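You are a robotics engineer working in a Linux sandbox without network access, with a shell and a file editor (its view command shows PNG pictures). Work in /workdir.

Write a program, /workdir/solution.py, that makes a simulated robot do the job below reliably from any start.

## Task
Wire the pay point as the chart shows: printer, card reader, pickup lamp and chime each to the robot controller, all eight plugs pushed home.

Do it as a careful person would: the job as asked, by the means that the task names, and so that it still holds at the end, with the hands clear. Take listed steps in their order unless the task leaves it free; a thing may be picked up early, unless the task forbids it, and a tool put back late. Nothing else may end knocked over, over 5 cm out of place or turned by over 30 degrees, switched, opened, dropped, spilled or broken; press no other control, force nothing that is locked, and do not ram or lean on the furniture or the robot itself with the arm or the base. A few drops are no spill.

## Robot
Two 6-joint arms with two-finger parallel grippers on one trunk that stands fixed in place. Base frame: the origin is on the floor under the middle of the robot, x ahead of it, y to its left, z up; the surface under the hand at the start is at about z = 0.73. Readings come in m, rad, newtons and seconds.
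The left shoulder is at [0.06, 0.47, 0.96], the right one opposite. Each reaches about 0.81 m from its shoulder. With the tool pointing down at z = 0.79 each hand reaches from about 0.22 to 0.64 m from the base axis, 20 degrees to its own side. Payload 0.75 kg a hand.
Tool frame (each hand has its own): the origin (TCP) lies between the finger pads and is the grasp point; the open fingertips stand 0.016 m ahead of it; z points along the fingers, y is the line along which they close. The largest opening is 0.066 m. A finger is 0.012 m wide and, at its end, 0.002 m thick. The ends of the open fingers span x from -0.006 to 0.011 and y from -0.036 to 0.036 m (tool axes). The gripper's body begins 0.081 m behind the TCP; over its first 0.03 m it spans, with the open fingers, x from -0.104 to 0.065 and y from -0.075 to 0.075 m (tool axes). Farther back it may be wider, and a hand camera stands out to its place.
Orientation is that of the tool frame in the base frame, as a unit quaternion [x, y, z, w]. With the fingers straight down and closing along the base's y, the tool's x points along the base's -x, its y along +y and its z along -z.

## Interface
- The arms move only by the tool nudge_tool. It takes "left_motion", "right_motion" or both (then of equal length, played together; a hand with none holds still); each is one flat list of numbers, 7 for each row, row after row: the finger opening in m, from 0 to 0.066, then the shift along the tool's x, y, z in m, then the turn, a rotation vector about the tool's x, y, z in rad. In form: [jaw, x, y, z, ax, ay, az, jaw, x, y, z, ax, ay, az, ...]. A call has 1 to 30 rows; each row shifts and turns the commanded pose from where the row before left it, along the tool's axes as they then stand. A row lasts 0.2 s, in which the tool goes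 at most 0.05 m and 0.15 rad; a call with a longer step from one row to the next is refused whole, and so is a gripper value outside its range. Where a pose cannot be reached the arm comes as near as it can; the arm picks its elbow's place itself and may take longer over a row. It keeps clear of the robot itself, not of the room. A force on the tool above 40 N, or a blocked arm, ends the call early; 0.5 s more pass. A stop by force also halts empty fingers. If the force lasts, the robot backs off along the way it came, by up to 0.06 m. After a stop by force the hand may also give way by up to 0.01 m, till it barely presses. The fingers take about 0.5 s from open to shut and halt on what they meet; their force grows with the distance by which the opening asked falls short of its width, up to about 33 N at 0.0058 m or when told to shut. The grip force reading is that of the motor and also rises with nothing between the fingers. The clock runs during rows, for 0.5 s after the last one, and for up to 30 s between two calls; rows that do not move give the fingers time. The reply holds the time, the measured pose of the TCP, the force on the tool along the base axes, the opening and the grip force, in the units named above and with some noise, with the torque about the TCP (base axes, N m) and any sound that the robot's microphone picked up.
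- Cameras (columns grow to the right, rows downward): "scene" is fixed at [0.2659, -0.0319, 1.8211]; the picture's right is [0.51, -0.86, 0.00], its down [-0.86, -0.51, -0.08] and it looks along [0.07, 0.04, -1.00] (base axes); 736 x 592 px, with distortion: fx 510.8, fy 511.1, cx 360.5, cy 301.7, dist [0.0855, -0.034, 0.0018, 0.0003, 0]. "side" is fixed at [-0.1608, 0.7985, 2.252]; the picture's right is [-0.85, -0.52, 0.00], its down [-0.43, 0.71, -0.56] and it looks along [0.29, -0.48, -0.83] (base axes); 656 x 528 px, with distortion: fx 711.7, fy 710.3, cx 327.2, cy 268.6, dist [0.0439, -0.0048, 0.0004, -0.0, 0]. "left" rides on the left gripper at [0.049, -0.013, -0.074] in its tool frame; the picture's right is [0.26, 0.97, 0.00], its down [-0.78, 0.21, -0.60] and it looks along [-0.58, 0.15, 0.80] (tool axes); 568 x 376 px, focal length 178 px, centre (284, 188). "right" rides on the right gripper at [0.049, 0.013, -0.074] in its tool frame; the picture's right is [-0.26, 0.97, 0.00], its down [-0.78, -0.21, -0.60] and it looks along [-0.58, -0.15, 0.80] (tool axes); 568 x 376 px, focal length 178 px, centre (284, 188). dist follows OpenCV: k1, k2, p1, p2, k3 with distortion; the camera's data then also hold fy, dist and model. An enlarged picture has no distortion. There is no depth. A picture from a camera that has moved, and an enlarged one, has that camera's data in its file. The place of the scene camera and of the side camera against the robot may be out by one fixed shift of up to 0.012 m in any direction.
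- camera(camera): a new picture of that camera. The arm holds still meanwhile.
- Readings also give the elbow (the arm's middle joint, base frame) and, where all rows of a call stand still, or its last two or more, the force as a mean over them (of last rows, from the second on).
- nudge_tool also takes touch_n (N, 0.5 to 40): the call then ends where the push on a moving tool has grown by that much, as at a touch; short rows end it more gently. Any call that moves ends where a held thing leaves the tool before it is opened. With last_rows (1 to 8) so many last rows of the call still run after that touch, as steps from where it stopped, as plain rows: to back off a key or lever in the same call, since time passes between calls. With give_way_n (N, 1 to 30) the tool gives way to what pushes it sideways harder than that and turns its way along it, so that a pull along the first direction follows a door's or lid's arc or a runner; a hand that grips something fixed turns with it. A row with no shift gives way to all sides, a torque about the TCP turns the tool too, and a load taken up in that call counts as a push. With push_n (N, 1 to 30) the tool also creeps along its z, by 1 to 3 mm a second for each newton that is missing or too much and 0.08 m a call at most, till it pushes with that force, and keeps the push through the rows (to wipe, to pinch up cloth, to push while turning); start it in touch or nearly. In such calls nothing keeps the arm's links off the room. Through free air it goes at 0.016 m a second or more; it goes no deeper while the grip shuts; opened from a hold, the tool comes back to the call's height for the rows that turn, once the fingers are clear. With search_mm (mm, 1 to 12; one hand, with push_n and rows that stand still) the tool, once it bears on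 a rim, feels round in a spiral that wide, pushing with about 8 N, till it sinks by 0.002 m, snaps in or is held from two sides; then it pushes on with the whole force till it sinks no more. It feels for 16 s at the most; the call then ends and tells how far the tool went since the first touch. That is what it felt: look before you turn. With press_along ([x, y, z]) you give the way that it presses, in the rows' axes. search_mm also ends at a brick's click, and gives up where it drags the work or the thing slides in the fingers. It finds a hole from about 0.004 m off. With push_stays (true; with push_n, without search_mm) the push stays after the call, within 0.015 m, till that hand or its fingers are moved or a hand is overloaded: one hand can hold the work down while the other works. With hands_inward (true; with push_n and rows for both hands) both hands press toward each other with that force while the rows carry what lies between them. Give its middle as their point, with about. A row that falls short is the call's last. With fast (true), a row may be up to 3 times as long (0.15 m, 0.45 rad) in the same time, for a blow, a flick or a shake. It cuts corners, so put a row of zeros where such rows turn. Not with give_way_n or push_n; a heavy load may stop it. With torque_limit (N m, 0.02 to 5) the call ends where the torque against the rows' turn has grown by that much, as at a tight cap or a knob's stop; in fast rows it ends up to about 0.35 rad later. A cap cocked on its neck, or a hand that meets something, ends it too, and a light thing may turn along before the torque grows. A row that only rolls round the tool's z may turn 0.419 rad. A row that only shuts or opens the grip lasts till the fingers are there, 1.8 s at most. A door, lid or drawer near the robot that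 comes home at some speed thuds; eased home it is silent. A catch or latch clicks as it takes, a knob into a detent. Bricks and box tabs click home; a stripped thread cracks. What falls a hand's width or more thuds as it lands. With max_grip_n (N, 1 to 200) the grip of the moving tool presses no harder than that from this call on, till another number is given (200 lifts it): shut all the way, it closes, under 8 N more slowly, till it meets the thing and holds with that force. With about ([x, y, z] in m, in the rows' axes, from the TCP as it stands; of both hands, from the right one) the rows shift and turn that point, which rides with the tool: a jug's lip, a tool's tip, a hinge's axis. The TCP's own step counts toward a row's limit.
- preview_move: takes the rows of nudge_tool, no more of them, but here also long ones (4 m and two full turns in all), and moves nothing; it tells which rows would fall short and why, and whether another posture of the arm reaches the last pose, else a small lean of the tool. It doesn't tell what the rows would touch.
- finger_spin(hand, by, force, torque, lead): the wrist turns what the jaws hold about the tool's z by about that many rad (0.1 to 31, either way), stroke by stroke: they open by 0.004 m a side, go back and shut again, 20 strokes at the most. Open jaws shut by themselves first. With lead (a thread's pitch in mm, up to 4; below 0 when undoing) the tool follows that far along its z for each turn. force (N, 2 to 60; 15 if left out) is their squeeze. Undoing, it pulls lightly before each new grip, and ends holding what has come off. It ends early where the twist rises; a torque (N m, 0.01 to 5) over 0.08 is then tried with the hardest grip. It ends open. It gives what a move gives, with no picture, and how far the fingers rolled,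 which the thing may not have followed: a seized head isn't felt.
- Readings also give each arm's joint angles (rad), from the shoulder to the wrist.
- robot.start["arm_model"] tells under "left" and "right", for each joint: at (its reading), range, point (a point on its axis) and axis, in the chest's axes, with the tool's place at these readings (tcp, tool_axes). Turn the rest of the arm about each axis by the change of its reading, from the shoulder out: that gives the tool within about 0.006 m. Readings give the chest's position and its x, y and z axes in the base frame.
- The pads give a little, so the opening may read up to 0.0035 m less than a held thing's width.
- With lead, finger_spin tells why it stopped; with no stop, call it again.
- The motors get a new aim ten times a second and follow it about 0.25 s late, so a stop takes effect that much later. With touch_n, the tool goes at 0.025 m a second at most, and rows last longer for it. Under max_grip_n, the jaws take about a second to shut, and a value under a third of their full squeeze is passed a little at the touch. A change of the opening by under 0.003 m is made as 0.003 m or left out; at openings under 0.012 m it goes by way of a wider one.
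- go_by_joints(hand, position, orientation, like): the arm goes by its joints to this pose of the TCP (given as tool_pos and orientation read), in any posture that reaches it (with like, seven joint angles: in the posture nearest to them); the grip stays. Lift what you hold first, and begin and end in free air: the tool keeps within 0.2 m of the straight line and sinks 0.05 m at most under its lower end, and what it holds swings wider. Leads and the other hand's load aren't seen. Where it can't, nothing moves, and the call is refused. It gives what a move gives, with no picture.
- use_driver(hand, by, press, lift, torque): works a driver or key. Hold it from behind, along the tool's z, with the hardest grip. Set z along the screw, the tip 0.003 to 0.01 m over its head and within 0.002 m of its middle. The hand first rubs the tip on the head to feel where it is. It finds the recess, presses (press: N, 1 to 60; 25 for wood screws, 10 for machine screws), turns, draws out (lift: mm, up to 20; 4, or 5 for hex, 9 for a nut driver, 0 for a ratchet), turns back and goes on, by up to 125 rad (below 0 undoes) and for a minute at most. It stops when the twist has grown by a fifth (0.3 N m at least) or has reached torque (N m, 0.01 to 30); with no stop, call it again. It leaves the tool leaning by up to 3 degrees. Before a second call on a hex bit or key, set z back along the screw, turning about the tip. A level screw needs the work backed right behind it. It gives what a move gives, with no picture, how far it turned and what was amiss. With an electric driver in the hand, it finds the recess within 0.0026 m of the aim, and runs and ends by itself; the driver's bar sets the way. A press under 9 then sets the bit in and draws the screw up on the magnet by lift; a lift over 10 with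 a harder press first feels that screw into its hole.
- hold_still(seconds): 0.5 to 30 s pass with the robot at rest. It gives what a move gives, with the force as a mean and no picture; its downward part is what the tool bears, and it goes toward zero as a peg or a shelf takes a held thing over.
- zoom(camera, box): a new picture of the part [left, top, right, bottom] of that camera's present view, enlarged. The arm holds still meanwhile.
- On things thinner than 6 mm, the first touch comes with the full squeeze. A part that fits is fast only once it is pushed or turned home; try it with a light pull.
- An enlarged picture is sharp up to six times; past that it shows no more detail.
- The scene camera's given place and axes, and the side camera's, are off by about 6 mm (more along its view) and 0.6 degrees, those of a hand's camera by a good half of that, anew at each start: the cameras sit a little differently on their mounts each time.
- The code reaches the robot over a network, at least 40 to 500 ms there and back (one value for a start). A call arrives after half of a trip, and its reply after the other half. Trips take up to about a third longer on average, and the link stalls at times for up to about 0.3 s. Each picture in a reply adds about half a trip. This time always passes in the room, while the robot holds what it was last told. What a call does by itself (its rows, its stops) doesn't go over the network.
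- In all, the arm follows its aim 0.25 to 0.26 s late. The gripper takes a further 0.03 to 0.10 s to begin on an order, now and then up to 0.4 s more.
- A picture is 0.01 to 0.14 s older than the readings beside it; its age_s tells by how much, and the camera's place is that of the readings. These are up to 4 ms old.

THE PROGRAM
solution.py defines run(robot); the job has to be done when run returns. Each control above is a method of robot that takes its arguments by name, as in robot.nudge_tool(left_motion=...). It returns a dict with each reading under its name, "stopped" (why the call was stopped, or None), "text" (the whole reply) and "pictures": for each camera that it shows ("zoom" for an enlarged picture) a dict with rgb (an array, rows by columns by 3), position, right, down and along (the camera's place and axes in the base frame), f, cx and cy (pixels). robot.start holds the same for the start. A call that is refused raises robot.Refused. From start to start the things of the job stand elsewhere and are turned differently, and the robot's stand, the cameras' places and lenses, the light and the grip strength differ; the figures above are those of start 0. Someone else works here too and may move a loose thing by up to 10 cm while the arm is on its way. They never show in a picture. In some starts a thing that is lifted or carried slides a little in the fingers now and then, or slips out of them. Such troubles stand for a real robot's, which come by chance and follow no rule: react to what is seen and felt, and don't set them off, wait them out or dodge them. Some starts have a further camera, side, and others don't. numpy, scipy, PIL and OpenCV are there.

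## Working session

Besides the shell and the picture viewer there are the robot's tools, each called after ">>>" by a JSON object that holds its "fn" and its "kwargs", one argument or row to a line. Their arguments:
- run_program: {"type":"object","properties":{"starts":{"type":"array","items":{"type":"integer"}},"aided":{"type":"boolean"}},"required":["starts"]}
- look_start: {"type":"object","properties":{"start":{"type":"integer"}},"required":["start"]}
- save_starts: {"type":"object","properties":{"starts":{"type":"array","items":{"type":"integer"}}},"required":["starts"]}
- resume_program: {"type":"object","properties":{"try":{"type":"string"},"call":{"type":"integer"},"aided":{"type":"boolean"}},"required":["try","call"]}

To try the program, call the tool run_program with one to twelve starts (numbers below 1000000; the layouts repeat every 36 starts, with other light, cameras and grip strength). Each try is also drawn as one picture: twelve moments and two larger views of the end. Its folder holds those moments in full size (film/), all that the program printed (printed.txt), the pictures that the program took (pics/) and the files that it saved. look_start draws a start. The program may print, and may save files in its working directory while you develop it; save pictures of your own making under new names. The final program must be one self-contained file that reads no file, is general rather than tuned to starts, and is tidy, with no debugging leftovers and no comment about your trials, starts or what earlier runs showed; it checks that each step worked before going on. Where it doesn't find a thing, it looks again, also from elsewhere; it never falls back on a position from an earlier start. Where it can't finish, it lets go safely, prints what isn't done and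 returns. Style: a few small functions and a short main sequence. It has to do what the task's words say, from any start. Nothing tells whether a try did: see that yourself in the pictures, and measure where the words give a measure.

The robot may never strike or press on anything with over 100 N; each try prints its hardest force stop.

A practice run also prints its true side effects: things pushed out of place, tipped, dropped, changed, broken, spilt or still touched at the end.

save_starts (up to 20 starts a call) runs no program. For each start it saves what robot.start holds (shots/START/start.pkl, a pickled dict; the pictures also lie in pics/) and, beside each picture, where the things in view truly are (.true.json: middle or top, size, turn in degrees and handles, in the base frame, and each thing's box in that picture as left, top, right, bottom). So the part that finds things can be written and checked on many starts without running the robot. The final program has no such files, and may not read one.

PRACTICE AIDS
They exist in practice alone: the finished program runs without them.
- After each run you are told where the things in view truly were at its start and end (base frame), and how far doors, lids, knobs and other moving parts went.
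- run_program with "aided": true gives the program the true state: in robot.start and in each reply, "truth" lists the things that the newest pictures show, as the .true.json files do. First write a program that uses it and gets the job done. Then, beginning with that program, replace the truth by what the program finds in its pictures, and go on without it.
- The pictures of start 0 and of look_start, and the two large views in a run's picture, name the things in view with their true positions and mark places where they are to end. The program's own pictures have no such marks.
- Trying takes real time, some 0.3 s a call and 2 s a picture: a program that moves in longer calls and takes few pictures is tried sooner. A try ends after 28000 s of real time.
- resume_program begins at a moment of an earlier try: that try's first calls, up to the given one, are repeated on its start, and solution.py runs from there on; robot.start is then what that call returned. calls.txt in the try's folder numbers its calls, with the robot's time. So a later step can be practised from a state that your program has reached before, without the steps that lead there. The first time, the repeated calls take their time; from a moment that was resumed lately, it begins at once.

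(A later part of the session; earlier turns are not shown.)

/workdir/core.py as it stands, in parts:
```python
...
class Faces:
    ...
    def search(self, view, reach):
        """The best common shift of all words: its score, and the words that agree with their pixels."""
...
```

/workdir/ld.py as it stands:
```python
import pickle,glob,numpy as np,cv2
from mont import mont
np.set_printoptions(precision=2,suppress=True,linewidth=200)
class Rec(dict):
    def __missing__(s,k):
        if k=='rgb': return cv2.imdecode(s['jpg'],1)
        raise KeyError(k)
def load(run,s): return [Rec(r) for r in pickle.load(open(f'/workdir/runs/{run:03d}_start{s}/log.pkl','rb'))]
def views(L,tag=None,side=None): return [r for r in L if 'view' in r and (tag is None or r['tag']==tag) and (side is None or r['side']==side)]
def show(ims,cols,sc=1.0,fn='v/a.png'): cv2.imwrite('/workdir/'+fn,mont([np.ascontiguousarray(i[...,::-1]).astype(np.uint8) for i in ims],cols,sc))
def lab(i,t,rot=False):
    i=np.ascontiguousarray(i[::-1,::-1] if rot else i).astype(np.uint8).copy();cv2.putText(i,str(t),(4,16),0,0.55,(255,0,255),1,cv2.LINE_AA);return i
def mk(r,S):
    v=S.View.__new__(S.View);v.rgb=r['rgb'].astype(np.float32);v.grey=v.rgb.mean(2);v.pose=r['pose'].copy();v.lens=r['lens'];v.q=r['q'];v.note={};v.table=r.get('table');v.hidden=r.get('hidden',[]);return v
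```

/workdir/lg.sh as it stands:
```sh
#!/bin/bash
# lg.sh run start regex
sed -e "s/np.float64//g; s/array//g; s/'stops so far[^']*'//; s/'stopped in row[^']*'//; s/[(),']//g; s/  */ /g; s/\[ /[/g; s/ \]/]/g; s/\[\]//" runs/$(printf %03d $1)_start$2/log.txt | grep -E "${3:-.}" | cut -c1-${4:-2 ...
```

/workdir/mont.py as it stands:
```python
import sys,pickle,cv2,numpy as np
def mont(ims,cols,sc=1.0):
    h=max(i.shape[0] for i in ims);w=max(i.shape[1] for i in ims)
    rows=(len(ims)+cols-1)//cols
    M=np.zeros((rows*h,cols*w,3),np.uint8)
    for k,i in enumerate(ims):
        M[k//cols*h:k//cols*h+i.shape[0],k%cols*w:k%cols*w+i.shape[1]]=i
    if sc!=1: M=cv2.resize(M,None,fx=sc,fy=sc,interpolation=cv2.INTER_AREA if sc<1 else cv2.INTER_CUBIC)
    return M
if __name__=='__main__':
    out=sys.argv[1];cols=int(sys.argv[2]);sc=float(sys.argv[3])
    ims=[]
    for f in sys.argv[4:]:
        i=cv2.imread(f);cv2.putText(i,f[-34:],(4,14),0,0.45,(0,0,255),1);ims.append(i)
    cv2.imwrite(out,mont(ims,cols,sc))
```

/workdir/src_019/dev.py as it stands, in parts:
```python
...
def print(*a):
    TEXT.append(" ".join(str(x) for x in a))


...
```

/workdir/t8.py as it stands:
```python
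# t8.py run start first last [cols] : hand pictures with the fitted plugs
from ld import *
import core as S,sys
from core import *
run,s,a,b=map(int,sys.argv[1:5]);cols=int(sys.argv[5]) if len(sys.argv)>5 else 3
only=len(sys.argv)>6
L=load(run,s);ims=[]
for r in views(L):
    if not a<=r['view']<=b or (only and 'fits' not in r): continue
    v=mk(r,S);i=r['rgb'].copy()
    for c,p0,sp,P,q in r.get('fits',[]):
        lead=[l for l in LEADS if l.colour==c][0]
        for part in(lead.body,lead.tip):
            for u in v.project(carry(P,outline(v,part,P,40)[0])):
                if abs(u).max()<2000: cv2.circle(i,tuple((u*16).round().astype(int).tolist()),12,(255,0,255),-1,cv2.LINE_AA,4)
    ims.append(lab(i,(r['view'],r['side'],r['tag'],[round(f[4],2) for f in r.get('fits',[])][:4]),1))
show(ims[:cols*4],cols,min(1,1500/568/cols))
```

```bash
cd /workdir && cat > t32.py <<'E'
# hand shift at release vs plug lean
import re,glob,sys,numpy as np
from ld import *
from scipy.spatial.transform import Rotation as R
num=lambda s:np.array(s.split(),float)
rows=[]
for run in map(int,sys.argv[1].split(',')):
  for f in sorted(glob.glob('runs/%03d_*/log.txt'%run)):
    s=int(f.split('start')[1].split('/')[0])
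    L=load(run,s);C={r['n']:r for r in L if 'n' in r}
    side=None;last=None
    for l in open(f):
        if l.startswith('====='):
            side='left' if ' left ' in l else 'right';last=None
        m=re.search(r'lean 0 n(\d+) tip \[([^\]]*)\] rot \[([^\]]*)\] F \[([^\]]*)\]',l)
        if m: last=(int(m.group(1)),num(m.group(2)),num(m.group(3)),num(m.group(4)))
        m=re.search(r'INSPECT n\d+ (\w+ \w+) \[([^\]]*)\]',l)
        if m and last:
            v=num(m.group(2));n=last[0]
            p=[np.array(C[k]['reply'][side+'_tool_pos'])*1000 for k in (n-1,n,n+1,n+2)]
            rows.append((run,s,m.group(1),side,v[[0,4,5]],last[1][1:],last[3],p[1]-p[0],p[2]-p[1],p[3]-p[2]));last=None
rows.sort(key=lambda r:-abs(r[4][2]))
np.set_printoptions(precision=1,suppress=True,linewidth=220)
for r in rows[:int(sys.argv[2])]: print(*r)
import pickle;pickle.dump(rows,open('/tmp/rel.pkl','wb'))
Y=np.array([r[4][2] for r in rows]);print(len(Y),np.percentile(abs(Y),[50,75,90,95,100]))
for name,k in (('tipy',lambda r:r[5][0]),('Fy',lambda r:r[6][1]),('dy lean0',lambda r:r[7][1]),('dy open',lambda r:r[8][1]),('dy away',lambda r:r[9][1])):
    x=np.array([k(r) for r in rows]);print(name,x.std().round(2),np.corrcoef(x,Y)[0,1].round(2))
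E
python t32.py 17,18,19,20 45
```

```text
18 156 reader DATA left [  -1.8   40.8 -144.5] [-0.   0.7] [-6.7  2.8  7. ] [ 0.4 -0.7  0.1] [ 7.2  8.2 -2.9] [-11.8   5.6  35.3]
18 156 reader DATA left [  -1.5   14.4 -115.1] [0.  0.4] [-4.2  2.   3.1] [ 0.2 -1.1 -0.1] [ 6.5  8.2 -2.7] [-12.2   6.4  34.7]
20 196 controller PAY right [ -1.9  44.  108.5] [-1.2  1.1] [-0.5  3.2  6.6] [-0.2 -2.   0.1] [ 3.6 -8.3 -4.2] [-11.6  -5.   33.1]
20 187 controller PAY right [ -1.7  37.1 106.1] [0.4 1.6] [-1.7  0.4  4.5] [-0.3  0.7  0.2] [ 6.9 -8.  -2.9] [-11.5  -5.3  33. ]
17 153 controller PAY left [  -1.7   48.3 -100.7] [0.1 0.9] [-3.4 -0.1  3.8] [ 1.  -0.5  0.2] [ 4.4  8.4 -4.3] [-8.6  4.2 36.8]
20 203 controller NET left [ -0.9  14.2 -87.5] [0.2 0.6] [-4.3  1.1  5.4] [-0.2 -0.1  0. ] [ 6.1  8.1 -2.3] [-11.3   6.2  33. ]
18 156 controller NET right [ -0.3 -17.2  80.9] [-0.1  1.1] [-7.1 -1.7  5.7] [ 0.2 -0.1  0.3] [ 3.6 -8.  -5.9] [-10.7  -4.1  35.8]
20 201 controller NET left [ -0.9  21.8 -80.5] [-0.   0.7] [-2.  -1.5  5.1] [-0.5 -0.4 -0.1] [ 4.9  7.  -2. ] [-13.6   4.6  31.5]
17 155 controller NET left [ -0.8  21.7 -79.5] [0.3 0.3] [-1.5 -2.3  1.3] [-0.7  1.2  0.7] [ 3.5  8.3 -2.6] [-11.6   5.8  32.8]
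17 152 controller PAY right [-1.2 44.8 78. ] [-0.2  0.7] [0.5 3.2 7.9] [ 0.   0.2 -0.4] [ 1.5 -6.  -4. ] [-10.8  -4.7  33. ]
19 173 controller NET left [ -1.   23.4 -77.3] [0.5 0.1] [-3.9  3.3  4.7] [ 0.5 -0.7  0. ] [ 3.8  8.1 -6.8] [-11.5   4.2  36.4]
19 177 controller NET left [ -0.6   3.9 -77.3] [ 0.6 -0. ] [-4.7  0.8  6.6] [ 0.  -0.2  0.4] [ 4.9  8.1 -4.8] [-13.    3.2  35.5]
19 179 controller PAY left [ -1.3  42.8 -74.6] [0.6 0.2] [-0.5 -0.9  1.7] [-0.4 -0.5  0.1] [ 3.9  5.5 -1.4] [-11.9   6.6  33.2]
19 173 controller PAY right [-1.2 31.9 74.5] [-0.6  0.2] [-7.3 -3.3  4.4] [0.4 0.6 0.1] [0.3 0.6 0.3] [ -3.7 -14.5  31.8]
18 157 controller PAY right [-1.3 28.1 73.1] [-0.2  0.6] [-3.4 -1.5  4.7] [-0.2  0.3  0. ] [-0.3 -0.6  0.2] [ -7.5 -10.7  27.7]
20 192 controller NET right [-0.5 -3.7 72.3] [-0.4  0.9] [-4.3  0.5  5.6] [-0.1 -0.4  0.3] [ 6.7 -7.7 -0.1] [-10.9  -3.8  34.7]
19 144 controller NET left [ -0.8  16.9 -69.9] [-0.   0.9] [-2.4  0.5  6.4] [ 0.2 -0.3 -0.1] [ 5.1  7.7 -3.9] [-13.1   4.4  32.2]
19 169 controller LAMP right [-0.2 11.7 68.5] [0.4 1.4] [-1.1 -0.3  2. ] [ 0.4 -1.4  0.3] [ 1.7 -5.9 -3.3] [-9.6 -6.3 35. ]
17 155 controller LAMP right [-0.8 -2.2 66.6] [0.2 1.1] [-4.2  0.1  6.1] [ 0.4 -0.5 -0.3] [ 5.2 -8.4 -5.3] [-11.3  -4.3  31.7]
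17 150 controller LAMP right [-0.5 -7.9 66.4] [-0.1  0.6] [-5.3  0.1  8.8] [ 0.4  0.3 -0.1] [-0.8 -0.3 -0.2] [ -4.9 -12.   27.7]
18 157 controller NET left [ -0.5   9.  -66.1] [0.3 0.7] [-1.  -1.3  5.6] [ 0.1  0.2 -0.1] [ 5.2  8.4 -3.9] [-12.3   3.5  33.7]
17 153 controller NET left [ -0.8  21.1 -65.9] [0.2 0.3] [-2.8 -0.6  4.1] [ 0.3 -0.5 -0.2] [ 4.4  8.4 -2.8] [-11.5   4.   36.6]
17 152 controller LAMP right [-0.5 -7.6 65. ] [-0.3  1. ] [-4.1 -1.5  5.2] [ 0.1  0.3 -0.2] [ 2.3 -8.2 -7.6] [-12.   -3.7  33.2]
17 154 controller PAY right [-1.2 25.5 62.1] [0.1 0.9] [-5.5 -0.8  5.8] [ 0.2  0.8 -0.3] [-0.7 -0.9 -0.1] [ -4.2 -11.7  28.9]
19 179 controller LAMP left [ -0.7  15.7 -61.5] [0.3 0.3] [-1.4 -1.6  2.9] [-0.2 -0.3  0.3] [ 3.   3.8 -0.5] [-6.9  7.6 34.5]
19 144 controller LAMP right [-0.9  2.4 61.3] [-0.3 -0.3] [-6.4 -1.3  6.9] [0.4 0.4 0.5] [-0.1  0.   0.3] [ -5.8 -13.2  27.6]
20 192 reader DATA left [ -1.1  30.  -61. ] [-0.2  1.2] [-3.8  1.1  4.3] [-0.6 -0.7  0.1] [ 4.2  8.1 -5.5] [-9.3  3.5 37.5]
17 154 controller NET left [ -0.6   3.7 -60.8] [0.4 0.2] [-7.1  2.   3.6] [ 1.   0.1 -0.1] [ 6.5  8.5 -2.6] [-9.4  5.4 38.5]
20 195 controller LAMP left [ -0.4   3.8 -58.9] [0.4 0.1] [-2.5 -0.9  7.8] [ 0.   0.  -0.2] [ 5.   6.4 -3.9] [-10.8   7.2  34.5]
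17 147 controller NET left [ -0.8  20.7 -57.8] [0.4 0.5] [-3.5  1.8  4.3] [-0.2 -1.   0.3] [-0.5  0.9 -0.7] [-6.  10.5 28.6]
17 152 lamp POWER right [-0.5 14.2 56.6] [-0.5  0.2] [-5.5  1.9  3.5] [ 0.4  0.3 -0.1] [ 2.2 -8.2 -2.8] [-10.3  -4.1  39.9]
18 162 reader DATA left [ -1.   26.6 -56.3] [0.2 0.8] [-3.4  1.3  5.9] [ 0.3  0.5 -0.2] [ 2.9  6.3 -0.4] [-10.3   4.4  37. ]
19 178 controller NET right [ -0.3 -16.1  56.3] [-0.8 -0.6] [-3.1 -0.8  2.2] [-0.3  0.8  0.5] [ 5.6 -7.6 -1.8] [-12.2  -4.7  32.9]
17 150 controller NET left [ -0.6  17.5 -56.1] [0.6 0.4] [-3.   1.9  1.5] [0.  0.  0.2] [ 3.7  4.8 -1.9] [-9.9  5.9 32. ]
20 181 controller LAMP right [-0.3 26.8 54.1] [0.1 0.1] [-3.2 -0.4  7.7] [-0.4  0.8  0. ] [ 0.9 -2.6 -3.4] [-11.3  -7.7  33.2]
19 179 reader DATA left [ -0.8  17.8 -53.4] [0.6 0.6] [-6.5 -0.1  4.1] [ 0.2  0.  -0.1] [ 2.1  7.5 -1.3] [-10.3   3.7  40.6]
17 148 reader DATA left [ -0.8  18.3 -52.3] [0.6 1.1] [-3.9  0.9  3.4] [ 0.  -0.4 -0.6] [ 2.9  7.8 -4.7] [-9.8  4.4 39.2]
19 177 controller PAY left [ -1.1  52.4 -51.4] [0.5 1.1] [-4.3  1.   5.8] [-0.4  0.1  0.4] [ 7.7  8.2 -0.1] [-12.8   4.3  33.7]
19 177 controller LAMP left [ -0.4  14.7 -51.1] [ 0.3 -0.2] [ 1.5 -3.   7.7] [ 0.1  0.3 -1.4] [-0.3  4.1 -5.4] [-10.5   7.   32.3]
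17 146 controller PAY right [-1.  14.5 50.8] [-0.5 -0.3] [-5.1 -2.5  2.7] [ 0.5  0.7 -0.1] [ 6.7 -8.1 -2.9] [-9.6 -6.4 35.2]
20 201 reader DATA left [ -0.9  27.4 -50. ] [-0. -0.] [-2.8  0.3  7.5] [ 0.  -0.3  0.2] [ 3.1  5.5 -1. ] [-9.8  5.2 36.6]
18 163 controller NET left [ -0.5   8.7 -45.3] [ 0.3 -0.1] [-3.3 -2.4  3.4] [ 0.2 -0.5  0.4] [ 6.1  6.6 -0.4] [-7.9  6.2 33.8]
18 161 reader DATA left [ -1.   30.5 -43.2] [0.6 0.7] [-5.5  2.1  5.5] [0.2 0.2 0.2] [ 3.   7.  -3.8] [-8.9  6.  37. ]
19 178 reader DATA left [ -0.9  18.1 -43. ] [0.4 0.7] [-1.5 -1.1 -0.4] [0.1 0.2 0.2] [ 2.8  5.  -0.1] [-7.   6.2 40.2]
18 162 controller PAY right [-0.9 16.8 42.5] [-0.8  0.5] [-2.1 -1.4  0.8] [-0.2 -0.6  0.3] [ 5.2 -6.   0.3] [-7.9 -5.2 36.2]
259 [  5.4  23.8  61.1  74.5 144.5]
tipy 0.4 -0.33
Fy 1.44 -0.07
dy lean0 0.53 0.12
dy open 4.11 -0.76
dy away 5.4 -0.55
```

```bash
cd /workdir && cat > t33.py <<'E'
from ld import *
import sys
run,s,a,b=map(int,sys.argv[1:5])
L=load(run,s);np.set_printoptions(precision=1,suppress=True,linewidth=220)
from scipy.spatial.transform import Rotation as R
prev=None
for r in L:
    if 'n' in r and a<=r['n']<=b and r['call']=='nudge_tool':
        k=[k for k in r['args'] if k.endswith('motion')][0];side=k.split('_')[0]
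        rows=np.array(r['args'][k]).reshape(-1,7);y=r['reply']
        Rm=R.from_quat(y[side+'_orientation'])
        p=np.array(y[side+'_tool_pos'])*1000;q=np.array(y[side+'_joint angles'])[[0,1,3,4,5,6]]*1000
        print(r['n'],len(rows),'cmd',Rm.apply(rows[:,1:4].sum(0))*1000,Rm.apply(rows[:,4:].sum(0))*1000,'moved',None if prev is None else p-prev[0],'dq',None if prev is None else (q-prev[1]).round(),'F',np.array(y[side+'_ft_force']),np.array(y[side+'_torque'])*100,'w',y[side+'_width'],{a:b for a,b in r['args'].items() if a!=k and a!='press_along'})
        prev=p,q
        if len(sys.argv)>5: print(y['text'])
E
python t33.py 20 187 629 650; python t33.py 20 187 646 647 1;  python t33.py 20 196 536 556
```

```text
629 12 cmd [104.5  -1.    4.3] [ -6.6  -0.6 338.6] moved None dq None F [-0.5 -0.4 -1.3] [-2.  0. -5.] w 0.0159 {}
632 4 cmd [ 23.   12.1 -21.9] [ 27.3 -13.7  22.6] moved [ 24.3  13.6 -10.1] dq [-30.  71. -96.   6. -53. -40.] F [-2.5 -3.   0.7] [-6.  3. -4.] w 0.0159 {}
633 3 cmd [ 10.4  -8.7 -24.9] [-30.1  24.1 -17.9] moved [ 10.6  -7.3 -25.1] dq [-21.  70. -56.  13.  16. -16.] F [-2.5 -4.7  1.9] [ 4. -3. -2.] w 0.0159 {}
634 3 cmd [ 7.8 -2.5 -2.2] [-8.   6.6 -0.8] moved [ 8.  -1.6 -2.3] dq [-16.  21. -40.  22.  16. -37.] F [-2.4 -3.8 -0.4] [ 0. -1. -7.] w 0.0159 {}
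636 3 cmd [ 9.  -3.2 -2.5] [-9.4 -4.3 -5.4] moved [ 9.5 -2.4 -2.2] dq [-12.  26. -42.   2.  15. -24.] F [-2.6 -4.1  0.2] [ 2. -2. -1.] w 0.0159 {}
637 2 cmd [ 3.1 -0.7 -0.3] [ 1.7 -0.6 -5.3] moved [ 2.5 -0.1 -0.4] dq [ -3.   9. -16.   2.   7.   0.] F [-2.8 -3.5  1. ] [ 2. -4. -1.] w 0.0159 {}
638 3 cmd [ 6.7 -0.6  0.1] [ 0.3 -0.6  1.3] moved [3.4 0.1 0.4] dq [ -6.  11. -26.  10.  13. -16.] F [-6.2 -4.8  1.9] [ 2. -7. -2.] w 0.0159 {}
639 3 cmd [ 0. -0.  0.] [ 0.  0. -0.] moved [ 5.7 -1.2 -0.7] dq [-19.  26. -63.  67.  40. -97.] F [-13.3  -3.1   7.4] [-15.   9. -21.] w 0.0159 {'push_n': 8, 'search_mm': 3}
641 19 cmd [-11.5  14.1   7.9] [ 3.4 54.5  5.2] moved [2.4 0.1 1.7] dq [-12.  31. -82.  56.  66. -44.] F [-6.  -4.9 -3.7] [ 6.  7. -4.] w 0.0159 {}
642 9 cmd [  3.2 -12.9 -15.3] [-33.3  33.  -21.2] moved [0.3 0.1 0. ] dq [ -2.  18. -41.  13.  38. -24.] F [-7.2 -2.8  1.6] [ 2. -7.  4.] w 0.0159 {}
643 6 cmd [ 7.9 -6.7  0.8] [  0.1 -12.2 -14.2] moved [ 1.4  0.2 -0.2] dq [  0.   1.   0. -10.  -7.   8.] F [-5.4  1.9  7.9] [-5. -1. -5.] w 0.0159 {}
644 12 cmd [22.8 -4.7 24.1] [ 30.7 -51.9 -15. ] moved [ 0.3 -0.5  0.3] dq [ 0.  2. -6.  5.  6. -3.] F [-12.9  -2.3  -3.4] [-11.  23.   0.] w 0.0159 {}
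645 10 cmd [ 14.8 -18.   -8.8] [-16.5   1.1 -26.8] moved [ 0.3 -0.3 -0.6] dq [-2.  0.  2. -1. -2. -2.] F [-21.5  -5.6   1.9] [ 4. 10.  1.] w 0.0159 {}
646 18 cmd [-48.   31.1 -17.9] [-8.2 66.  56.3] moved [-0.3  0.7  0.2] dq [ 0.  0.  0.  5. -2.  4.] F [-1.7  0.4  4.5] [ -6. -13.  10.] w 0.0159 {}
647 3 cmd [-0. -0. -0.] [ 0. -0. -0.] moved [ 6.9 -8.  -2.9] dq [-15.   0.   9.  -2.  -9.   0.] F [-2.  -1.3  0.1] [ 3. -5. -1.] w 0.0339 {}
648 4 cmd [-11.3   0.5  50.1] [-0.   0.   0.3] moved [-11.5  -5.3  33. ] dq [  8. -87.  59.   5.  58.   0.] F [ 3.8  4.  -1.5] [ 4. -2.  1.] w 0.0339 {}
649 2 cmd [-0.9  4.6 17. ] [ 18.9 -15.7  11.4] moved [ 0.4  1.7 15.3] dq [  0. -30.   5.   7.   4. -13.] F [ 1.4  2.  -1.8] [ 2. -4.  0.] w 0.0339 {}
650 11 cmd [-14.7  10.3   5.4] [ 20.3 220.7  22.8] moved [-19.   17.5  19.1] dq [ -15.  121. -343.  224.  296. -146.] F [-4.2 -3.8 -0.5] [ 0. -1. -5.] w 0.0657 {}
646 18 cmd [-48.   31.1 -17.9] [-8.2 66.  56.3] moved None dq None F [-1.7  0.4  4.5] [ -6. -13.  10.] w 0.0159 {}
time_s: 1347.2
left_tool_pos: [0.325, 0.3954, 1.0815]
left_orientation: [0.145, 0.989, -0.023, 0.011]
left_ft_force: [0.2, -0.9, -1.0]
left_mean force: [0.38, 0.19, -0.11]
left_torque: [-0.02, -0.01, 0.01]
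left_width: 0.0657
left_grip_force: 0.0
left_joint angles: [0.243, -0.293, 0.0, 1.808, 0.044, 1.6, -0.045]
left_elbow: [0.0311, 0.4771, 1.2639]
right_tool_pos: [0.5197, -0.0193, 0.7865]
right_orientation: [0.004, 0.976, 0.006, 0.217]
right_ft_force: [-1.7, 0.4, 4.5]
right_mean force: [-2.31, 0.2, 4.83]
right_torque: [-0.06, -0.13, 0.1]
right_width: 0.0159
right_grip_force: 32.9
right_joint angles: [0.874, 1.103, 0.0, 0.719, -0.375, 1.054, 1.025]
right_elbow: [0.2489, -0.244, 1.0421]
right joints allow a turn about the tool's z of: [1.92, -4.014]
chest position: [-0.0002, -0.0001, 0.9599]
chest axes: [[1.0, 0.0, 0.0001], [0.0, 1.0, 0.0], [-0.0001, 0.0, 1.0]]
647 3 cmd [-0. -0. -0.] [ 0. -0. -0.] moved [ 6.9 -8.  -2.9] dq [-15.   0.   9.  -2.  -9.   0.] F [-2.  -1.3  0.1] [ 3. -5. -1.] w 0.0339 {}
time_s: 1348.5
left_tool_pos: [0.3249, 0.3955, 1.0817]
left_orientation: [0.145, 0.989, -0.023, 0.011]
left_ft_force: [-0.5, 0.5, 0.5]
left_mean force: [0.09, 0.08, -0.06]
left_torque: [0.01, 0.02, 0.06]
left_width: 0.0657
left_grip_force: 0.0
left_joint angles: [0.243, -0.293, 0.0, 1.808, 0.044, 1.6, -0.045]
left_elbow: [0.0311, 0.4771, 1.2639]
right_tool_pos: [0.5266, -0.0273, 0.7836]
right_orientation: [0.01, 0.976, 0.003, 0.216]
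right_ft_force: [-2.0, -1.3, 0.1]
right_mean force: [-0.81, -0.11, 1.39]
right_torque: [0.03, -0.05, -0.01]
right_width: 0.0339
right_grip_force: 0.3
right_joint angles: [0.859, 1.103, 0.0, 0.728, -0.377, 1.045, 1.025]
right_elbow: [0.2529, -0.2469, 1.0421]
right joints allow a turn about the tool's z of: [1.92, -4.014]
chest position: [-0.0001, -0.0001, 0.9599]
chest axes: [[1.0, 0.0, 0.0], [0.0, 1.0, 0.0], [0.0, 0.0, 1.0]]
536 4 cmd [ 20.2  11.2 -23.7] [18.7 -8.5 22.1] moved None dq None F [-1.6 -3.6  1. ] [ -1.   1. -10.] w 0.0159 {}
537 3 cmd [ 15.3  -8.3 -23.6] [-31.   20.3  -7.1] moved [ 16.9  -6.9 -23.1] dq [-33.  75. -75.  26.   8. -53.] F [-2.7 -2.2  0.7] [ 1. -3.  0.] w 0.0159 {}
538 3 cmd [ 6.1 -2.8 -3. ] [-7.8  4.8 -5.9] moved [ 5.9 -1.5 -2.5] dq [ -9.  18. -29.  11.   9. -26.] F [-2.1 -3.   0.3] [-1.  1.  1.] w 0.0159 {}
540 3 cmd [ 9.1 -3.6 -2.7] [-5.6 -1.8 -9.6] moved [ 9.5 -3.  -2.4] dq [-14.  28. -46.   5.  19. -22.] F [-2.5 -4.1  1.4] [ 6. -1. -2.] w 0.0159 {}
541 2 cmd [ 3.  -0.4 -0.4] [5.  0.9 0.4] moved [ 1.8 -0.2 -0.4] dq [-5.  1. -7. 10. -1. -6.] F [-1.8 -2.8  0.6] [-4. -2. -5.] w 0.0159 {}
542 3 cmd [ 7.1 -0.1 -0.2] [-1.1 -2.8  1.8] moved [ 3.8  0.8 -0.5] dq [ -4.  16. -31.   9.  10. -24.] F [-10.5  -7.8   5. ] [ 2.  2. -3.] w 0.0159 {}
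543 3 cmd [-0. -0. -0.] [ 0.  0. -0.] moved [ 3.4 -1.   0.3] dq [-13.   3. -16.  42.   0. -73.] F [-9.4 -3.5 -4. ] [ 6. 14. -1.] w 0.0159 {'push_n': 8, 'search_mm': 3}
545 9 cmd [ -9.5  -1.5 -17.1] [ -5.6  37.5 -36. ] moved [0.3 0.3 0.8] dq [  0.   7. -24.  17.  23.  10.] F [-6.  -1.7  0.5] [ 2.  2. 14.] w 0.0159 {}
546 6 cmd [ 7.4 -6.  -0. ] [ -3.6 -11.3 -11.8] moved [ 0.1  0.4 -0.1] dq [ 0.  6. -9.  2.  7.  0.] F [-10.3  -2.4   3.7] [5. 0. 5.] w 0.0159 {}
547 6 cmd [ 8.4 -4.1  6.8] [  5.6 -21.1  -7.4] moved [-0.3  0.4 -0.1] dq [  3.   1.   2. -10.  -2.  19.] F [-11.3  -1.7   1.4] [ 3. 17. -1.] w 0.0159 {}
548 7 cmd [10.5 -8.6  2.7] [-1.8 -7.8 -7.7] moved [ 0.3  0.3 -0.2] dq [ 0.  2. -2. -4.  0. -5.] F [-15.8  -2.4   3.4] [ 4. 14. -6.] w 0.0159 {}
549 7 cmd [10.  -6.7  6.4] [  6.7  -9.4 -11.5] moved [ 4.2 -1.  -0.5] dq [ -9.   0.   0.   0. -17.  -7.] F [-11.2   4.8  -1.8] [-2. 26.  0.] w 0.0159 {}
550 8 cmd [-8.3 11.6 -1.5] [ 6.4 10.5 17.3] moved [ 0.1 -0.2  0.1] dq [ 0.  0. -2.  2.  1. -2.] F [-10.6  -0.1  -2.9] [ 0. 15.  1.] w 0.0159 {}
551 9 cmd [ 16.4 -15.8  -2.7] [-11.8   0.1 -31.4] moved [0.3 1.2 0.4] dq [ -1.  11. -26.  23.  19. -17.] F [-22.9  -5.    2. ] [ 3. 12.  4.] w 0.0159 {}
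552 19 cmd [-49.9  32.2 -19.1] [-17.3  51.5  61.7] moved [-0.2 -2.   0.1] dq [  0.  -7.  14. -13.  -1.   3.] F [-0.5  3.2  6.6] [  2. -15.   4.] w 0.0159 {}
553 3 cmd [-0. -0. -0.] [ 0.  0. -0.] moved [ 3.6 -8.3 -4.2] dq [-13.   0.  14.   0.  -2.   2.] F [1.  0.6 0.5] [-3.  0.  1.] w 0.0339 {}
554 4 cmd [-11.5   0.5  50. ] [ 0.3 -0.2 -2.1] moved [-11.6  -5.   33.1] dq [ 13. -89.  56.  19.  58. -16.] F [ 2.1  4.  -1. ] [ 2. -1. -1.] w 0.0339 {}
555 2 cmd [-0.7  4.2 16.8] [ 17.9 -14.   11.8] moved [ 0.3  2.  16.8] dq [  0. -34.   8.   9.   0. -12.] F [ 2.9  2.4 -1.2] [ 4. -4.  3.] w 0.0339 {}
556 16 cmd [-17.3  -7.9   5.2] [ -2.7 422.    4. ] moved [-21.6  -1.7  14.7] dq [ -75.  126. -408.  444.  429. -354.] F [-3.5 -3.8  0.6] [ 0. -2. -1.] w 0.066 {}
```

```bash
cd /workdir && for s in 213 195 181 192 201 203; do echo == $s; ./lg.sh 20 $s '.' 170 | grep -B14 -A3 -E "Starting|push_again" | grep -v locate; done; grep -c pop runs/020_*/log.txt
```

```text
== 213
 looked n103 tip [-107.17 50.28 33.75] rot [-3. 9. 377.] F [0.9 1.5 -1.9] w 10.3 slip [-1. 1.8 2.4]
 fit 107 green 0.99 [-0. 0. -0. -0. 1.5 -0.1]
 looked n107 tip [-54.65 0.36 40.68] rot [6. -3. -2.] F [-2.2 -3.7 0.8] w 10.3 slip [-1. 1.8 3.9]
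 fit 111 green 1.00 [-0. 0. 0. -0. 0.7 -0.]
 looked n111 tip [-15.82 1.59 2.98] rot [6. -3. 4.] F [-2.6 -2.9 1.3] w 10.3 slip [-1. 1.8 4.7]
 lined n114 tip [-1.55 0.04 0.63] rot [-4. 1. -2.] F [-1.6 -1.1 0.3] w 10.3 slip [-1. 1.8 4.7]
 fit 117 green 0.24 [0.6 0. 1. -0. -4.3 -0.4]
 fit 117 green 0.78 [0.4 -0.2 2.1 1.5 -213.3 -14.2]
 fit 117 green 1.00 [-1.7 0. 3.7 0.9 -362.5 -2.1]
Starting over with this step: the green plug has slid in the fingers.
== 195
 looked n506 tip [-60.67 -4.11 38.11] rot [-11. 8. 0.] F [1.2 -3.1 -2.2] w 11.7 slip [-1.1 1. 14.2]
 fit 510 red 0.94 [0.1 -0. 0.1 -0. -4.6 0.2]
 looked n510 tip [-15.07 -3.04 3.26] rot [-2. -5. -6.] F [-2.8 2.6 0.5] w 11.7 slip [-1. 1.1 9.6]
 lined n513 tip [-1.46 -0.63 0.43] rot [-1. 2. -1.] F [-2.7 4.1 -0.1] w 11.7 slip [-1. 1.1 9.6]
 fit 516 red 0.17 [0.6 -0.1 0.9 -0. -9.9 0.3]
 fit 516 red 1.00 [-2. -0.1 2.9 -0.8 -224.9 8.5]
 looked n516 tip [-0.7 -2.39 -5.41] rot [1. -209. -50.] F [-5.5 -6.1 -0.6] w 11.5 slip [-2.9 4. -215.3]
 entered False n516 tip [-0.7 -2.39 -5.41] rot [1. -209. -50.] F [-5.5 -6.1 -0.6] w 11.5 slip [-2.9 4. -215.3]
 fit 523 red 0.96 [-0.2 0. -0.1 -0. -7.6 -0.]
Starting over with this step: the red plug has slid in the fingers.
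== 181
 lean 0 n531 tip [13.2 -0.08 -0.48] rot [-4. 3. -3.] F [-1.4 0.5 3.7] w 10.6 slip [-0. 0.7 -24.]
 fit 538 green 1.00 [1.7 0.1 1. -2.6 -8.5 22.8]
 INSPECT n538 controller SOUND [-0.3 0.1 1. -2.6 -8.5 22.8]
SURVEY n547 b: g: w: r:-72 -54 40C
PILE g>r r>g w>b rest 2.40
DRAW controller LAMP -72 -54 40
===== tug n547 t1150 right -76 -54 -160 [-0.08 0. 0.]
 pinched n554 miss [2.5 -1.1 0.88] w 11.5 grip 32.6
Starting over with this step: the fingers do not hold the cable alone.
--
 lean 16 n633 tip [5.09 0.14 2.96] rot [-3. 2. 1.] F [-19.8 -2.8 2.4] w 11.5 slip [5.7 3.4 -133.1]
 lean 19 n634 tip [5.15 0.14 2.83] rot [-2. 2. 1.] F [-22.6 -3.6 2.1] w 11.5 slip [5.7 3.4 -133.1]
 lean 22 n635 tip [5.23 0.03 2.65] rot [-2. 2. 1.] F [-24.2 -2.3 1.8] w 11.5 slip [5.7 3.4 -133.1]
 lean 25 n636 tip [8.84 -0.44 3.23] rot [3. -9. -2.] F [-21.4 0.4 1.4] w 11.7 slip [5.7 3.4 -133.1]
 STOP 637 stopped in row 6 right hand: the arm was blocked; the commanded pose is now the measured one
 fit 642 red 1.00 [-2. 0.1 0.3 0.7 -37.5 7.4]
 INSPECT n642 controller LAMP [-4. 0.1 0.3 0.7 -37.5 7.4]
SURVEY n650 b: g: w: r:
PILE g>r w>b rest 0.00
===== push_again n650 t1360 right red -4 -26 0 controller LAMP tilt 22 q [0.79 0.93 1.05 -0.32 0.89 1.02]
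 fit 655 red 0.99 [-0.3 -0. 0.1 -0.2 -16.9 1.5]
== 192
== 201
== 203
runs/020_start181/log.txt:0
runs/020_start187/log.txt:0
runs/020_start192/log.txt:0
runs/020_start195/log.txt:0
runs/020_start196/log.txt:0
runs/020_start201/log.txt:0
runs/020_start203/log.txt:0
runs/020_start213/log.txt:0
```

```bash
cd /workdir && ./lg.sh 20 181 '.' 170 | sed -n '/DRAW controller LAMP/,/INSPECT n66/p' | grep -v locate; python t8.py 20 181 596 660 4 only; python t33.py 20 181 618 640; echo; python t33.py 20 213 112 119;  python t33.py 20 195 511 518
```

```text
DRAW controller LAMP -72 -54 40
===== tug n547 t1150 right -76 -54 -160 [-0.08 0. 0.]
 pinched n554 miss [2.5 -1.1 0.88] w 11.5 grip 32.6
Starting over with this step: the fingers do not hold the cable alone.
 fit 568 red 1.00 [2. 0.2 0.6 3. -22.3 4.4]
 INSPECT n568 lamp POWER [0. 0.2 0.6 3. -22.3 4.4]
SURVEY n574 b: g: w: r:
PILE g>r r>g w>b rest 0.00
DRAW controller LAMP None
===== tug n575 t1215 right -228 -148 -100 [-0.04 0.06 0.]
 pinched n583 miss [1.09 -2.18 -0.19] w 2.4 grip 32.2
SURVEY n598 b: g: w: r:-102 -104 -14C
PILE r>g w>b rest 2.00
===== plug_in n598 t1259 right red -102 -104 -14 controller LAMP tilt 22 q [0.79 0.93 1.05 -0.32 0.89 1.02]
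 fit 602 red 0.98 [0.4 0.1 -0.3 0.1 20.8 16.1]
 fit 605 red 1.00 [-0.1 0.2 0.2 1.3 23.8 3.6]
 pinched n609 miss [4.57 1.06 2.93] w 11.5 grip 32.5
 fit 614 red 1.00 [6.7 0.2 0.6 0.1 20.5 3.8]
 looked n614 tip [-124.13 -75.24 29.35] rot [2. 19. -249.] F [0. -0.2 -1.9] w 11.5 slip [6.7 0.6 20.5]
 fit 618 red 1.00 [0.1 -0. 0. -0. -3.5 0.1]
 looked n618 tip [-53.14 0.83 41.06] rot [4. -8. 4.] F [-1.7 -1.2 0.6] w 11.5 slip [6.8 0.6 16.9]
 fit 622 red 1.00 [0.1 -0. -0. -0. -2.8 0.]
 looked n622 tip [-15.62 2.63 1.56] rot [3. -7. 3.] F [-2.5 -2.7 0.8] w 11.5 slip [6.9 0.5 14.1]
 lined n625 tip [-1.85 -0.08 -0.06] rot [-5. 2. 5.] F [-2.5 -2.9 0.] w 11.5 slip [6.9 0.5 14.1]
 fit 628 red 0.46 [0.6 0.1 0.6 0. -16.1 -0.8]
 fit 628 red 1.00 [-1.2 -0.1 2.9 0.5 -147.3 -7.9]
 looked n628 tip [4.68 0.57 0.7] rot [-19. -97. 4.] F [-9.8 -2. 3.2] w 11.7 slip [5.7 3.4 -133.1]
 entered True n628 tip [4.68 0.57 0.7] rot [-19. -97. 4.] F [-9.8 -2. 3.2] w 11.7 slip [5.7 3.4 -133.1]
 lean 4 n629 tip [4.51 0.14 3.94] rot [-7. -1. 3.] F [-8.9 -4.7 -3.8] w 11.5 slip [5.7 3.4 -133.1]
 lean 7 n630 tip [4.58 0.16 3.51] rot [-6. 0. 4.] F [-8.1 -1.7 4.5] w 11.5 slip [5.7 3.4 -133.1]
 lean 10 n631 tip [4.89 0.29 3.27] rot [-2. 1. 3.] F [-14.7 -1.3 4.3] w 11.5 slip [5.7 3.4 -133.1]
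 lean 13 n632 tip [4.94 0.22 3.05] rot [-3. 3. -1.] F [-14.1 -1.7 5.] w 11.5 slip [5.7 3.4 -133.1]
 lean 16 n633 tip [5.09 0.14 2.96] rot [-3. 2. 1.] F [-19.8 -2.8 2.4] w 11.5 slip [5.7 3.4 -133.1]
 lean 19 n634 tip [5.15 0.14 2.83] rot [-2. 2. 1.] F [-22.6 -3.6 2.1] w 11.5 slip [5.7 3.4 -133.1]
 lean 22 n635 tip [5.23 0.03 2.65] rot [-2. 2. 1.] F [-24.2 -2.3 1.8] w 11.5 slip [5.7 3.4 -133.1]
 lean 25 n636 tip [8.84 -0.44 3.23] rot [3. -9. -2.] F [-21.4 0.4 1.4] w 11.7 slip [5.7 3.4 -133.1]
 STOP 637 stopped in row 6 right hand: the arm was blocked; the commanded pose is now the measured one
 fit 642 red 1.00 [-2. 0.1 0.3 0.7 -37.5 7.4]
 INSPECT n642 controller LAMP [-4. 0.1 0.3 0.7 -37.5 7.4]
SURVEY n650 b: g: w: r:
PILE g>r w>b rest 0.00
===== push_again n650 t1360 right red -4 -26 0 controller LAMP tilt 22 q [0.79 0.93 1.05 -0.32 0.89 1.02]
 fit 655 red 0.99 [-0.3 -0. 0.1 -0.2 -16.9 1.5]
 fit 658 red 0.98 [-0.1 0.1 0.3 5.2 20.6 0.2]
 pinched n661 miss [-1.15 -0.17 -0.2] w 11.7 grip 31.9
 lean 4 n662 tip [5.11 0.04 0.44] rot [0. 1. 6.] F [-5.1 -2.6 2.2] w 11.7 slip [0. 0. 0.]
 lean 7 n663 tip [5.27 -0.22 0.44] rot [-9. 4. -2.] F [-10.7 -1.4 0.7] w 11.5 slip [0. 0. 0.]
 lean 10 n664 tip [5.73 0.01 0.19] rot [-6. 3. -1.] F [-8.7 -0.7 2.] w 11.5 slip [0. 0. 0.]
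 lean 13 n665 tip [7.18 -0.02 -0.24] rot [-3. -4. 1.] F [-14. -1.2 1.9] w 11.5 slip [0. 0. 0.]
 lean 13 n666 tip [7.21 -0.07 -0.07] rot [-2. -3. 0.] F [-14.2 -1.1 -1.7] w 11.5 slip [0. 0. 0.]
 HEARD 667 nudge_tool [heard: snap]
 lean 16 n667 tip [10.31 -0.4 0.21] rot [6. -7. 3.] F [-9.5 3.1 -5.8] w 11.5 slip [0. 0. 0.]
 lean 12 n668 tip [11.2 -0.41 -0.17] rot [5. -1. 1.] F [-15.6 -0.7 3.2] w 11.5 slip [0. 0. 0.]
 lean 17 n669 tip [11.25 -0.56 -0.23] rot [-6. 12. -1.] F [-18.4 -1.7 -1.6] w 11.5 slip [0. 0. 0.]
 lean 0 n670 tip [11.06 0.12 0.11] rot [-3. 1. -8.] F [-3.2 -0.4 7.7] w 11.5 slip [0. 0. 0.]
 fit 677 red 1.00 [1.7 -0. 0.8 -3.9 26.8 54.1]
 INSPECT n677 controller LAMP [-0.3 -0. 0.8 -3.9 26.8 54.1]
 fit 681 green 1.00 [2.9 -0. -0.2 -2.4 -52. 1.4]
 INSPECT n681 chime IN [0.9 -0. -0.2 -2.4 -52. 1.4]
 fit 685 red 1.00 [2. 0.1 0.5 1.2 -25.5 2.3]
 INSPECT n685 lamp POWER [0. 0.1 0.5 1.2 -25.5 2.3]
 fit 688 green 1.00 [1.3 0.3 1.2 0.4 -26.8 8.9]
 INSPECT n688 controller SOUND [-0.7 0.3 1.2 0.4 -26.8 8.9]
 fit 691 red 1.00 [1.2 -0.3 0.8 -8. 30.8 50.6]
 INSPECT n691 controller LAMP [-0.8 -0.3 0.8 -8. 30.8 50.6]
 fit 696 white 0.98 [1.5 -0. 1.1 30.1 21. 5.4]
 INSPECT n696 controller PAY [-0.5 -0. 1.1 30.1 21. 5.4]
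 fit 702 blue 0.95 [1. 0.1 1.4 -29.3 13.3 -14.2]
 INSPECT n702 controller NET [-1. 0.1 1.4 -29.3 13.3 -14.2]
 fit 706 white 0.98 [1.6 -0.1 1.4 -41.3 -6.5 -19.5]
 INSPECT n706 reader DATA [-0.4 -0.1 1.4 -41.3 -6.5 -19.5]
 fit 709 blue 0.96 [2.6 0.5 -0. 26.3 -41.8 2.8]
 INSPECT n709 printer NET [0.6 0.5 -0. 26.3 -41.8 2.8]
All eight plugs are home.
619 3 cmd [ 19.5   7.8 -24.3] [ 12.2 -18.3  13.9] moved None dq None F [-2.7 -1.7  0.7] [-3.  3. -6.] w 0.0115 {}
620 3 cmd [ 11.6  -4.9 -12.7] [-6.1  8.8 -4.4] moved [ 11.3  -4.8 -12.9] dq [-23.  35. -21.   0. -21. -19.] F [-2.6 -2.9  1. ] [-6.  2. -3.] w 0.0115 {}
621 4 cmd [ 7.4 -1.8 -2.1] [ -7.3  14.6 -10.6] moved [ 6.6 -1.5 -2.9] dq [-12.  26. -45.  21.  31. -25.] F [-2.5 -2.7  0.8] [ 0. -4. -5.] w 0.0115 {}
623 4 cmd [ 9.8 -2.5 -1.4] [-3.2  6.9 -2.6] moved [10.  -1.1 -1.6] dq [-17.  28. -54.  24.  26. -33.] F [-3.4 -2.6  0.3] [ 3. -6.  3.] w 0.0115 {}
624 2 cmd [ 3.4 -1.2  0.3] [-2.9 -4.8  4.3] moved [ 3.3 -2.   0.4] dq [-5.  4. -9. -5.  7. -3.] F [-3.2 -2.9  0.1] [ 4. -1. -4.] w 0.0115 {}
625 2 cmd [ 1.1  0.8 -0.1] [ 3.6 -1.3  4.9] moved [ 0.8  0.6 -0.1] dq [  0.   3.  -5.   4.   0. -14.] F [-2.5 -2.9  0. ] [ 3. -3. -3.] w 0.0115 {}
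626 2 cmd [5.4 0.2 0. ] [ 5.1 -1.9 -5.1] moved [ 2.7  0.4 -0.7] dq [ -6.   7. -14.  10.   2. -11.] F [-6.5 -5.1  2.9] [ 1. -4. -3.] w 0.0115 {}
627 3 cmd [ 0. -0.  0.] [-0.  0.  0.] moved [ 6.   0.4 -1.6] dq [-15.  45. -96.  54.  82. -73.] F [-9.8 -2.   3.2] [-24.  19. -23.] w 0.0117 {'push_n': 8, 'search_mm': 3}
629 24 cmd [-5.2  4.5  2.5] [ 18.3 108.5   3.9] moved [ 1.4 -0.3  6.2] dq [ -28.   34. -108.  114.  117.  -98.] F [-8.9 -4.7 -3.8] [-1.  2. -5.] w 0.0115 {}
630 9 cmd [  2.9 -13.1 -15.5] [-19.7  21.  -19.7] moved [ 0.1  0.  -0.4] dq [-2.  1.  0.  1.  0. -2.] F [-8.1 -1.7  4.5] [-8.  6.  1.] w 0.0115 {}
631 7 cmd [12.5 -6.5  6.5] [ 10.2 -24.5 -15.5] moved [ 0.4  0.1 -0.2] dq [ 0.  0.  0.  4. -2. -1.] F [-14.7  -1.3   4.3] [-14.  23.  -3.] w 0.0115 {}
632 5 cmd [2.4 1.  3.4] [  6.2 -10.5  -1.2] moved [ 0.1  0.1 -0.2] dq [ 0.  2. -4.  0.  4.  3.] F [-14.1  -1.7   5. ] [-11.  31.  -7.] w 0.0115 {}
633 8 cmd [12.6 -6.8  7.4] [  8.3 -26.2 -13.4] moved [ 0.1 -0.2 -0.1] dq [ 0.  0.  2.  0. -2. -2.] F [-19.8  -2.8   2.4] [-15.  40.  -5.] w 0.0115 {}
634 6 cmd [ 5.8 -6.3 -0.8] [ -3.9  -5.9 -10.6] moved [ 0.   0.  -0.1] dq [-2.  0.  0.  0. -2.  0.] F [-22.6  -3.6   2.1] [-14.  35. -10.] w 0.0115 {}
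635 7 cmd [ 8.1 -9.4 -1.3] [ -7.7  -6.5 -16.2] moved [ 0.1 -0.1 -0.2] dq [0. 0. 0. 0. 0. 0.] F [-24.2  -2.3   1.8] [-12.  43.  -7.] w 0.0115 {}
636 6 cmd [ 8.6 -8.   0.1] [ -3.5 -10.4 -14.4] moved [ 3.5 -0.5  0.3] dq [ -3.   0.   0.  -4. -12.   2.] F [-21.4   0.4   1.4] [-6. 46. -5.] w 0.0117 {}
637 7 cmd [10.2 -4.6  2.8] [ 0.6 -9.1 -9.2] moved [ 3.3  0.7 -0.9] dq [ -2.  14. -21.  -5.   5.  -5.] F [0.9 1.5 3.2] [-6. -3.  1.] w 0.0117 {}
638 3 cmd [-0.  0. -0.] [-0. -0. -0.] moved [-0.6 -0.4 -2.2] dq [ 0.  0.  9.  0. -9.  0.] F [ 1.7  2.3 -0.9] [ 0. -1.  1.] w 0.0297 {}
639 4 cmd [-12.1   0.1  49.9] [0.2 0.6 1.5] moved [-9.3 -4.7 44. ] dq [   7. -103.   47.    0.   63.    0.] F [ 3.4  3.5 -0.4] [-3. -3.  6.] w 0.0297 {}
640 3 cmd [-14.9   4.9   2.9] [ 7.1 63.3 -2.8] moved [-19.2   3.3  -1.3] dq [10. -3. -4. 56. 63. -2.] F [-0.2  0.2 -1.6] [ 4. -4.  0.] w 0.0657 {}

112 4 cmd [10.1 -1.3 -2.8] [-5.5  1.9 -3.7] moved None dq None F [-2.6 -3.5  0.5] [ 6. -5.  0.] w 0.0103 {}
113 2 cmd [ 3.1 -0.5  0.2] [ 0.3  1.1 -7.4] moved [ 2.9  0.1 -0.4] dq [ -3.   9. -21.  12.   9.  -7.] F [-3.6 -3.5  1.3] [ 2. -1.  0.] w 0.0103 {}
114 2 cmd [ 1.3 -0.7  0.6] [-3.6 -4.   1.4] moved [ 1.3 -0.4  1.2] dq [-2.  1. -9. -3. 11. -4.] F [-1.6 -1.1  0.3] [-2.  2. -5.] w 0.0103 {}
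115 2 cmd [ 5.1 -0.2 -0.6] [ 3.7 -2.1  2. ] moved [ 1.9  0.4 -0.3] dq [ -2.   9. -15.   5.   7. -12.] F [-6.2 -5.7  3. ] [-2. -1. -6.] w 0.0103 {}
116 3 cmd [-0.  0.  0.] [ 0. -0. -0.] moved [ 6.7 -0.9 -4.6] dq [ -21.   42.  -87.   82.   55. -110.] F [-9.7 -1.2  1.8] [-16.  16. -10.] w 0.0106 {'push_n': 8, 'search_mm': 3}
118 11 cmd [-86.7   1.7  -4.8] [-0.6 11.1 -2.7] moved [-58.6 -13.7   5.6] dq [  84. -180.  356. -153. -110.  267.] F [ 2.2  3.7 -1.3] [-4.  4.  0.] w 0.0106 {}
119 3 cmd [-28.7  12.8  -5.9] [-1.7 44.  25. ] moved [-28.9  15.6  -6.4] dq [ 47.  -1.  14.  50.   2. -10.] F [ 2.2  2.9 -1.8] [-1.  0.  3.] w 0.0106 {}
511 3 cmd [ 9.2  2.9 -3.1] [2.7 5.  6.9] moved None dq None F [-2.9  4.2  1. ] [-6. -5.  2.] w 0.0117 {}
512 2 cmd [3.1 0.4 0.5] [-0.3 -1.5 -0.1] moved [3.7 0.4 1.3] dq [ -5.   4. -12.   7.   1. -14.] F [-2.6  4.1  1. ] [-1. -5. -2.] w 0.0117 {}
513 2 cmd [ 0.5 -0.1 -0.8] [ 0.7 -2.   0. ] moved [ 0.5 -0.5 -0.3] dq [ 0.  3. -7.  2.  0. -3.] F [-2.7  4.1 -0.1] [-5. -3.  0.] w 0.0117 {}
514 2 cmd [ 4.9  0.6 -0.5] [ 1.5 -2.1  1.6] moved [ 1.8 -1.2 -0.9] dq [ -2.  12. -23.  10.  11. -16.] F [-9.8  6.3  3.8] [ 6.  3. 10.] w 0.0117 {}
515 3 cmd [ 0. -0. -0.] [0. 0. 0.] moved [  1.    1.4 -10.1] dq [-14.  -1.  33.   7. -59. -47.] F [-5.5 -6.1 -0.6] [ 3.  3. -1.] w 0.0115 {'push_n': 8, 'search_mm': 3}
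517 5 cmd [-15.   -0.5  -0.1] [-1.2 -0.1 -1.6] moved [ 0.7 14.   0.1] dq [ -9. -30.  63. -33.  -9.  52.] F [ 0.3 -4.5 -2. ] [ 5.  1. -3.] w 0.0115 {}
518 3 cmd [-15.6 -14.2  -0.1] [ -5.2   4.3 -30.9] moved [-0.2  0.9  2.3] dq [-1. -9. 14. -5. -7.  7.] F [ 2.1 -3.3 -1.2] [1. 6. 3.] w 0.0115 {}
```

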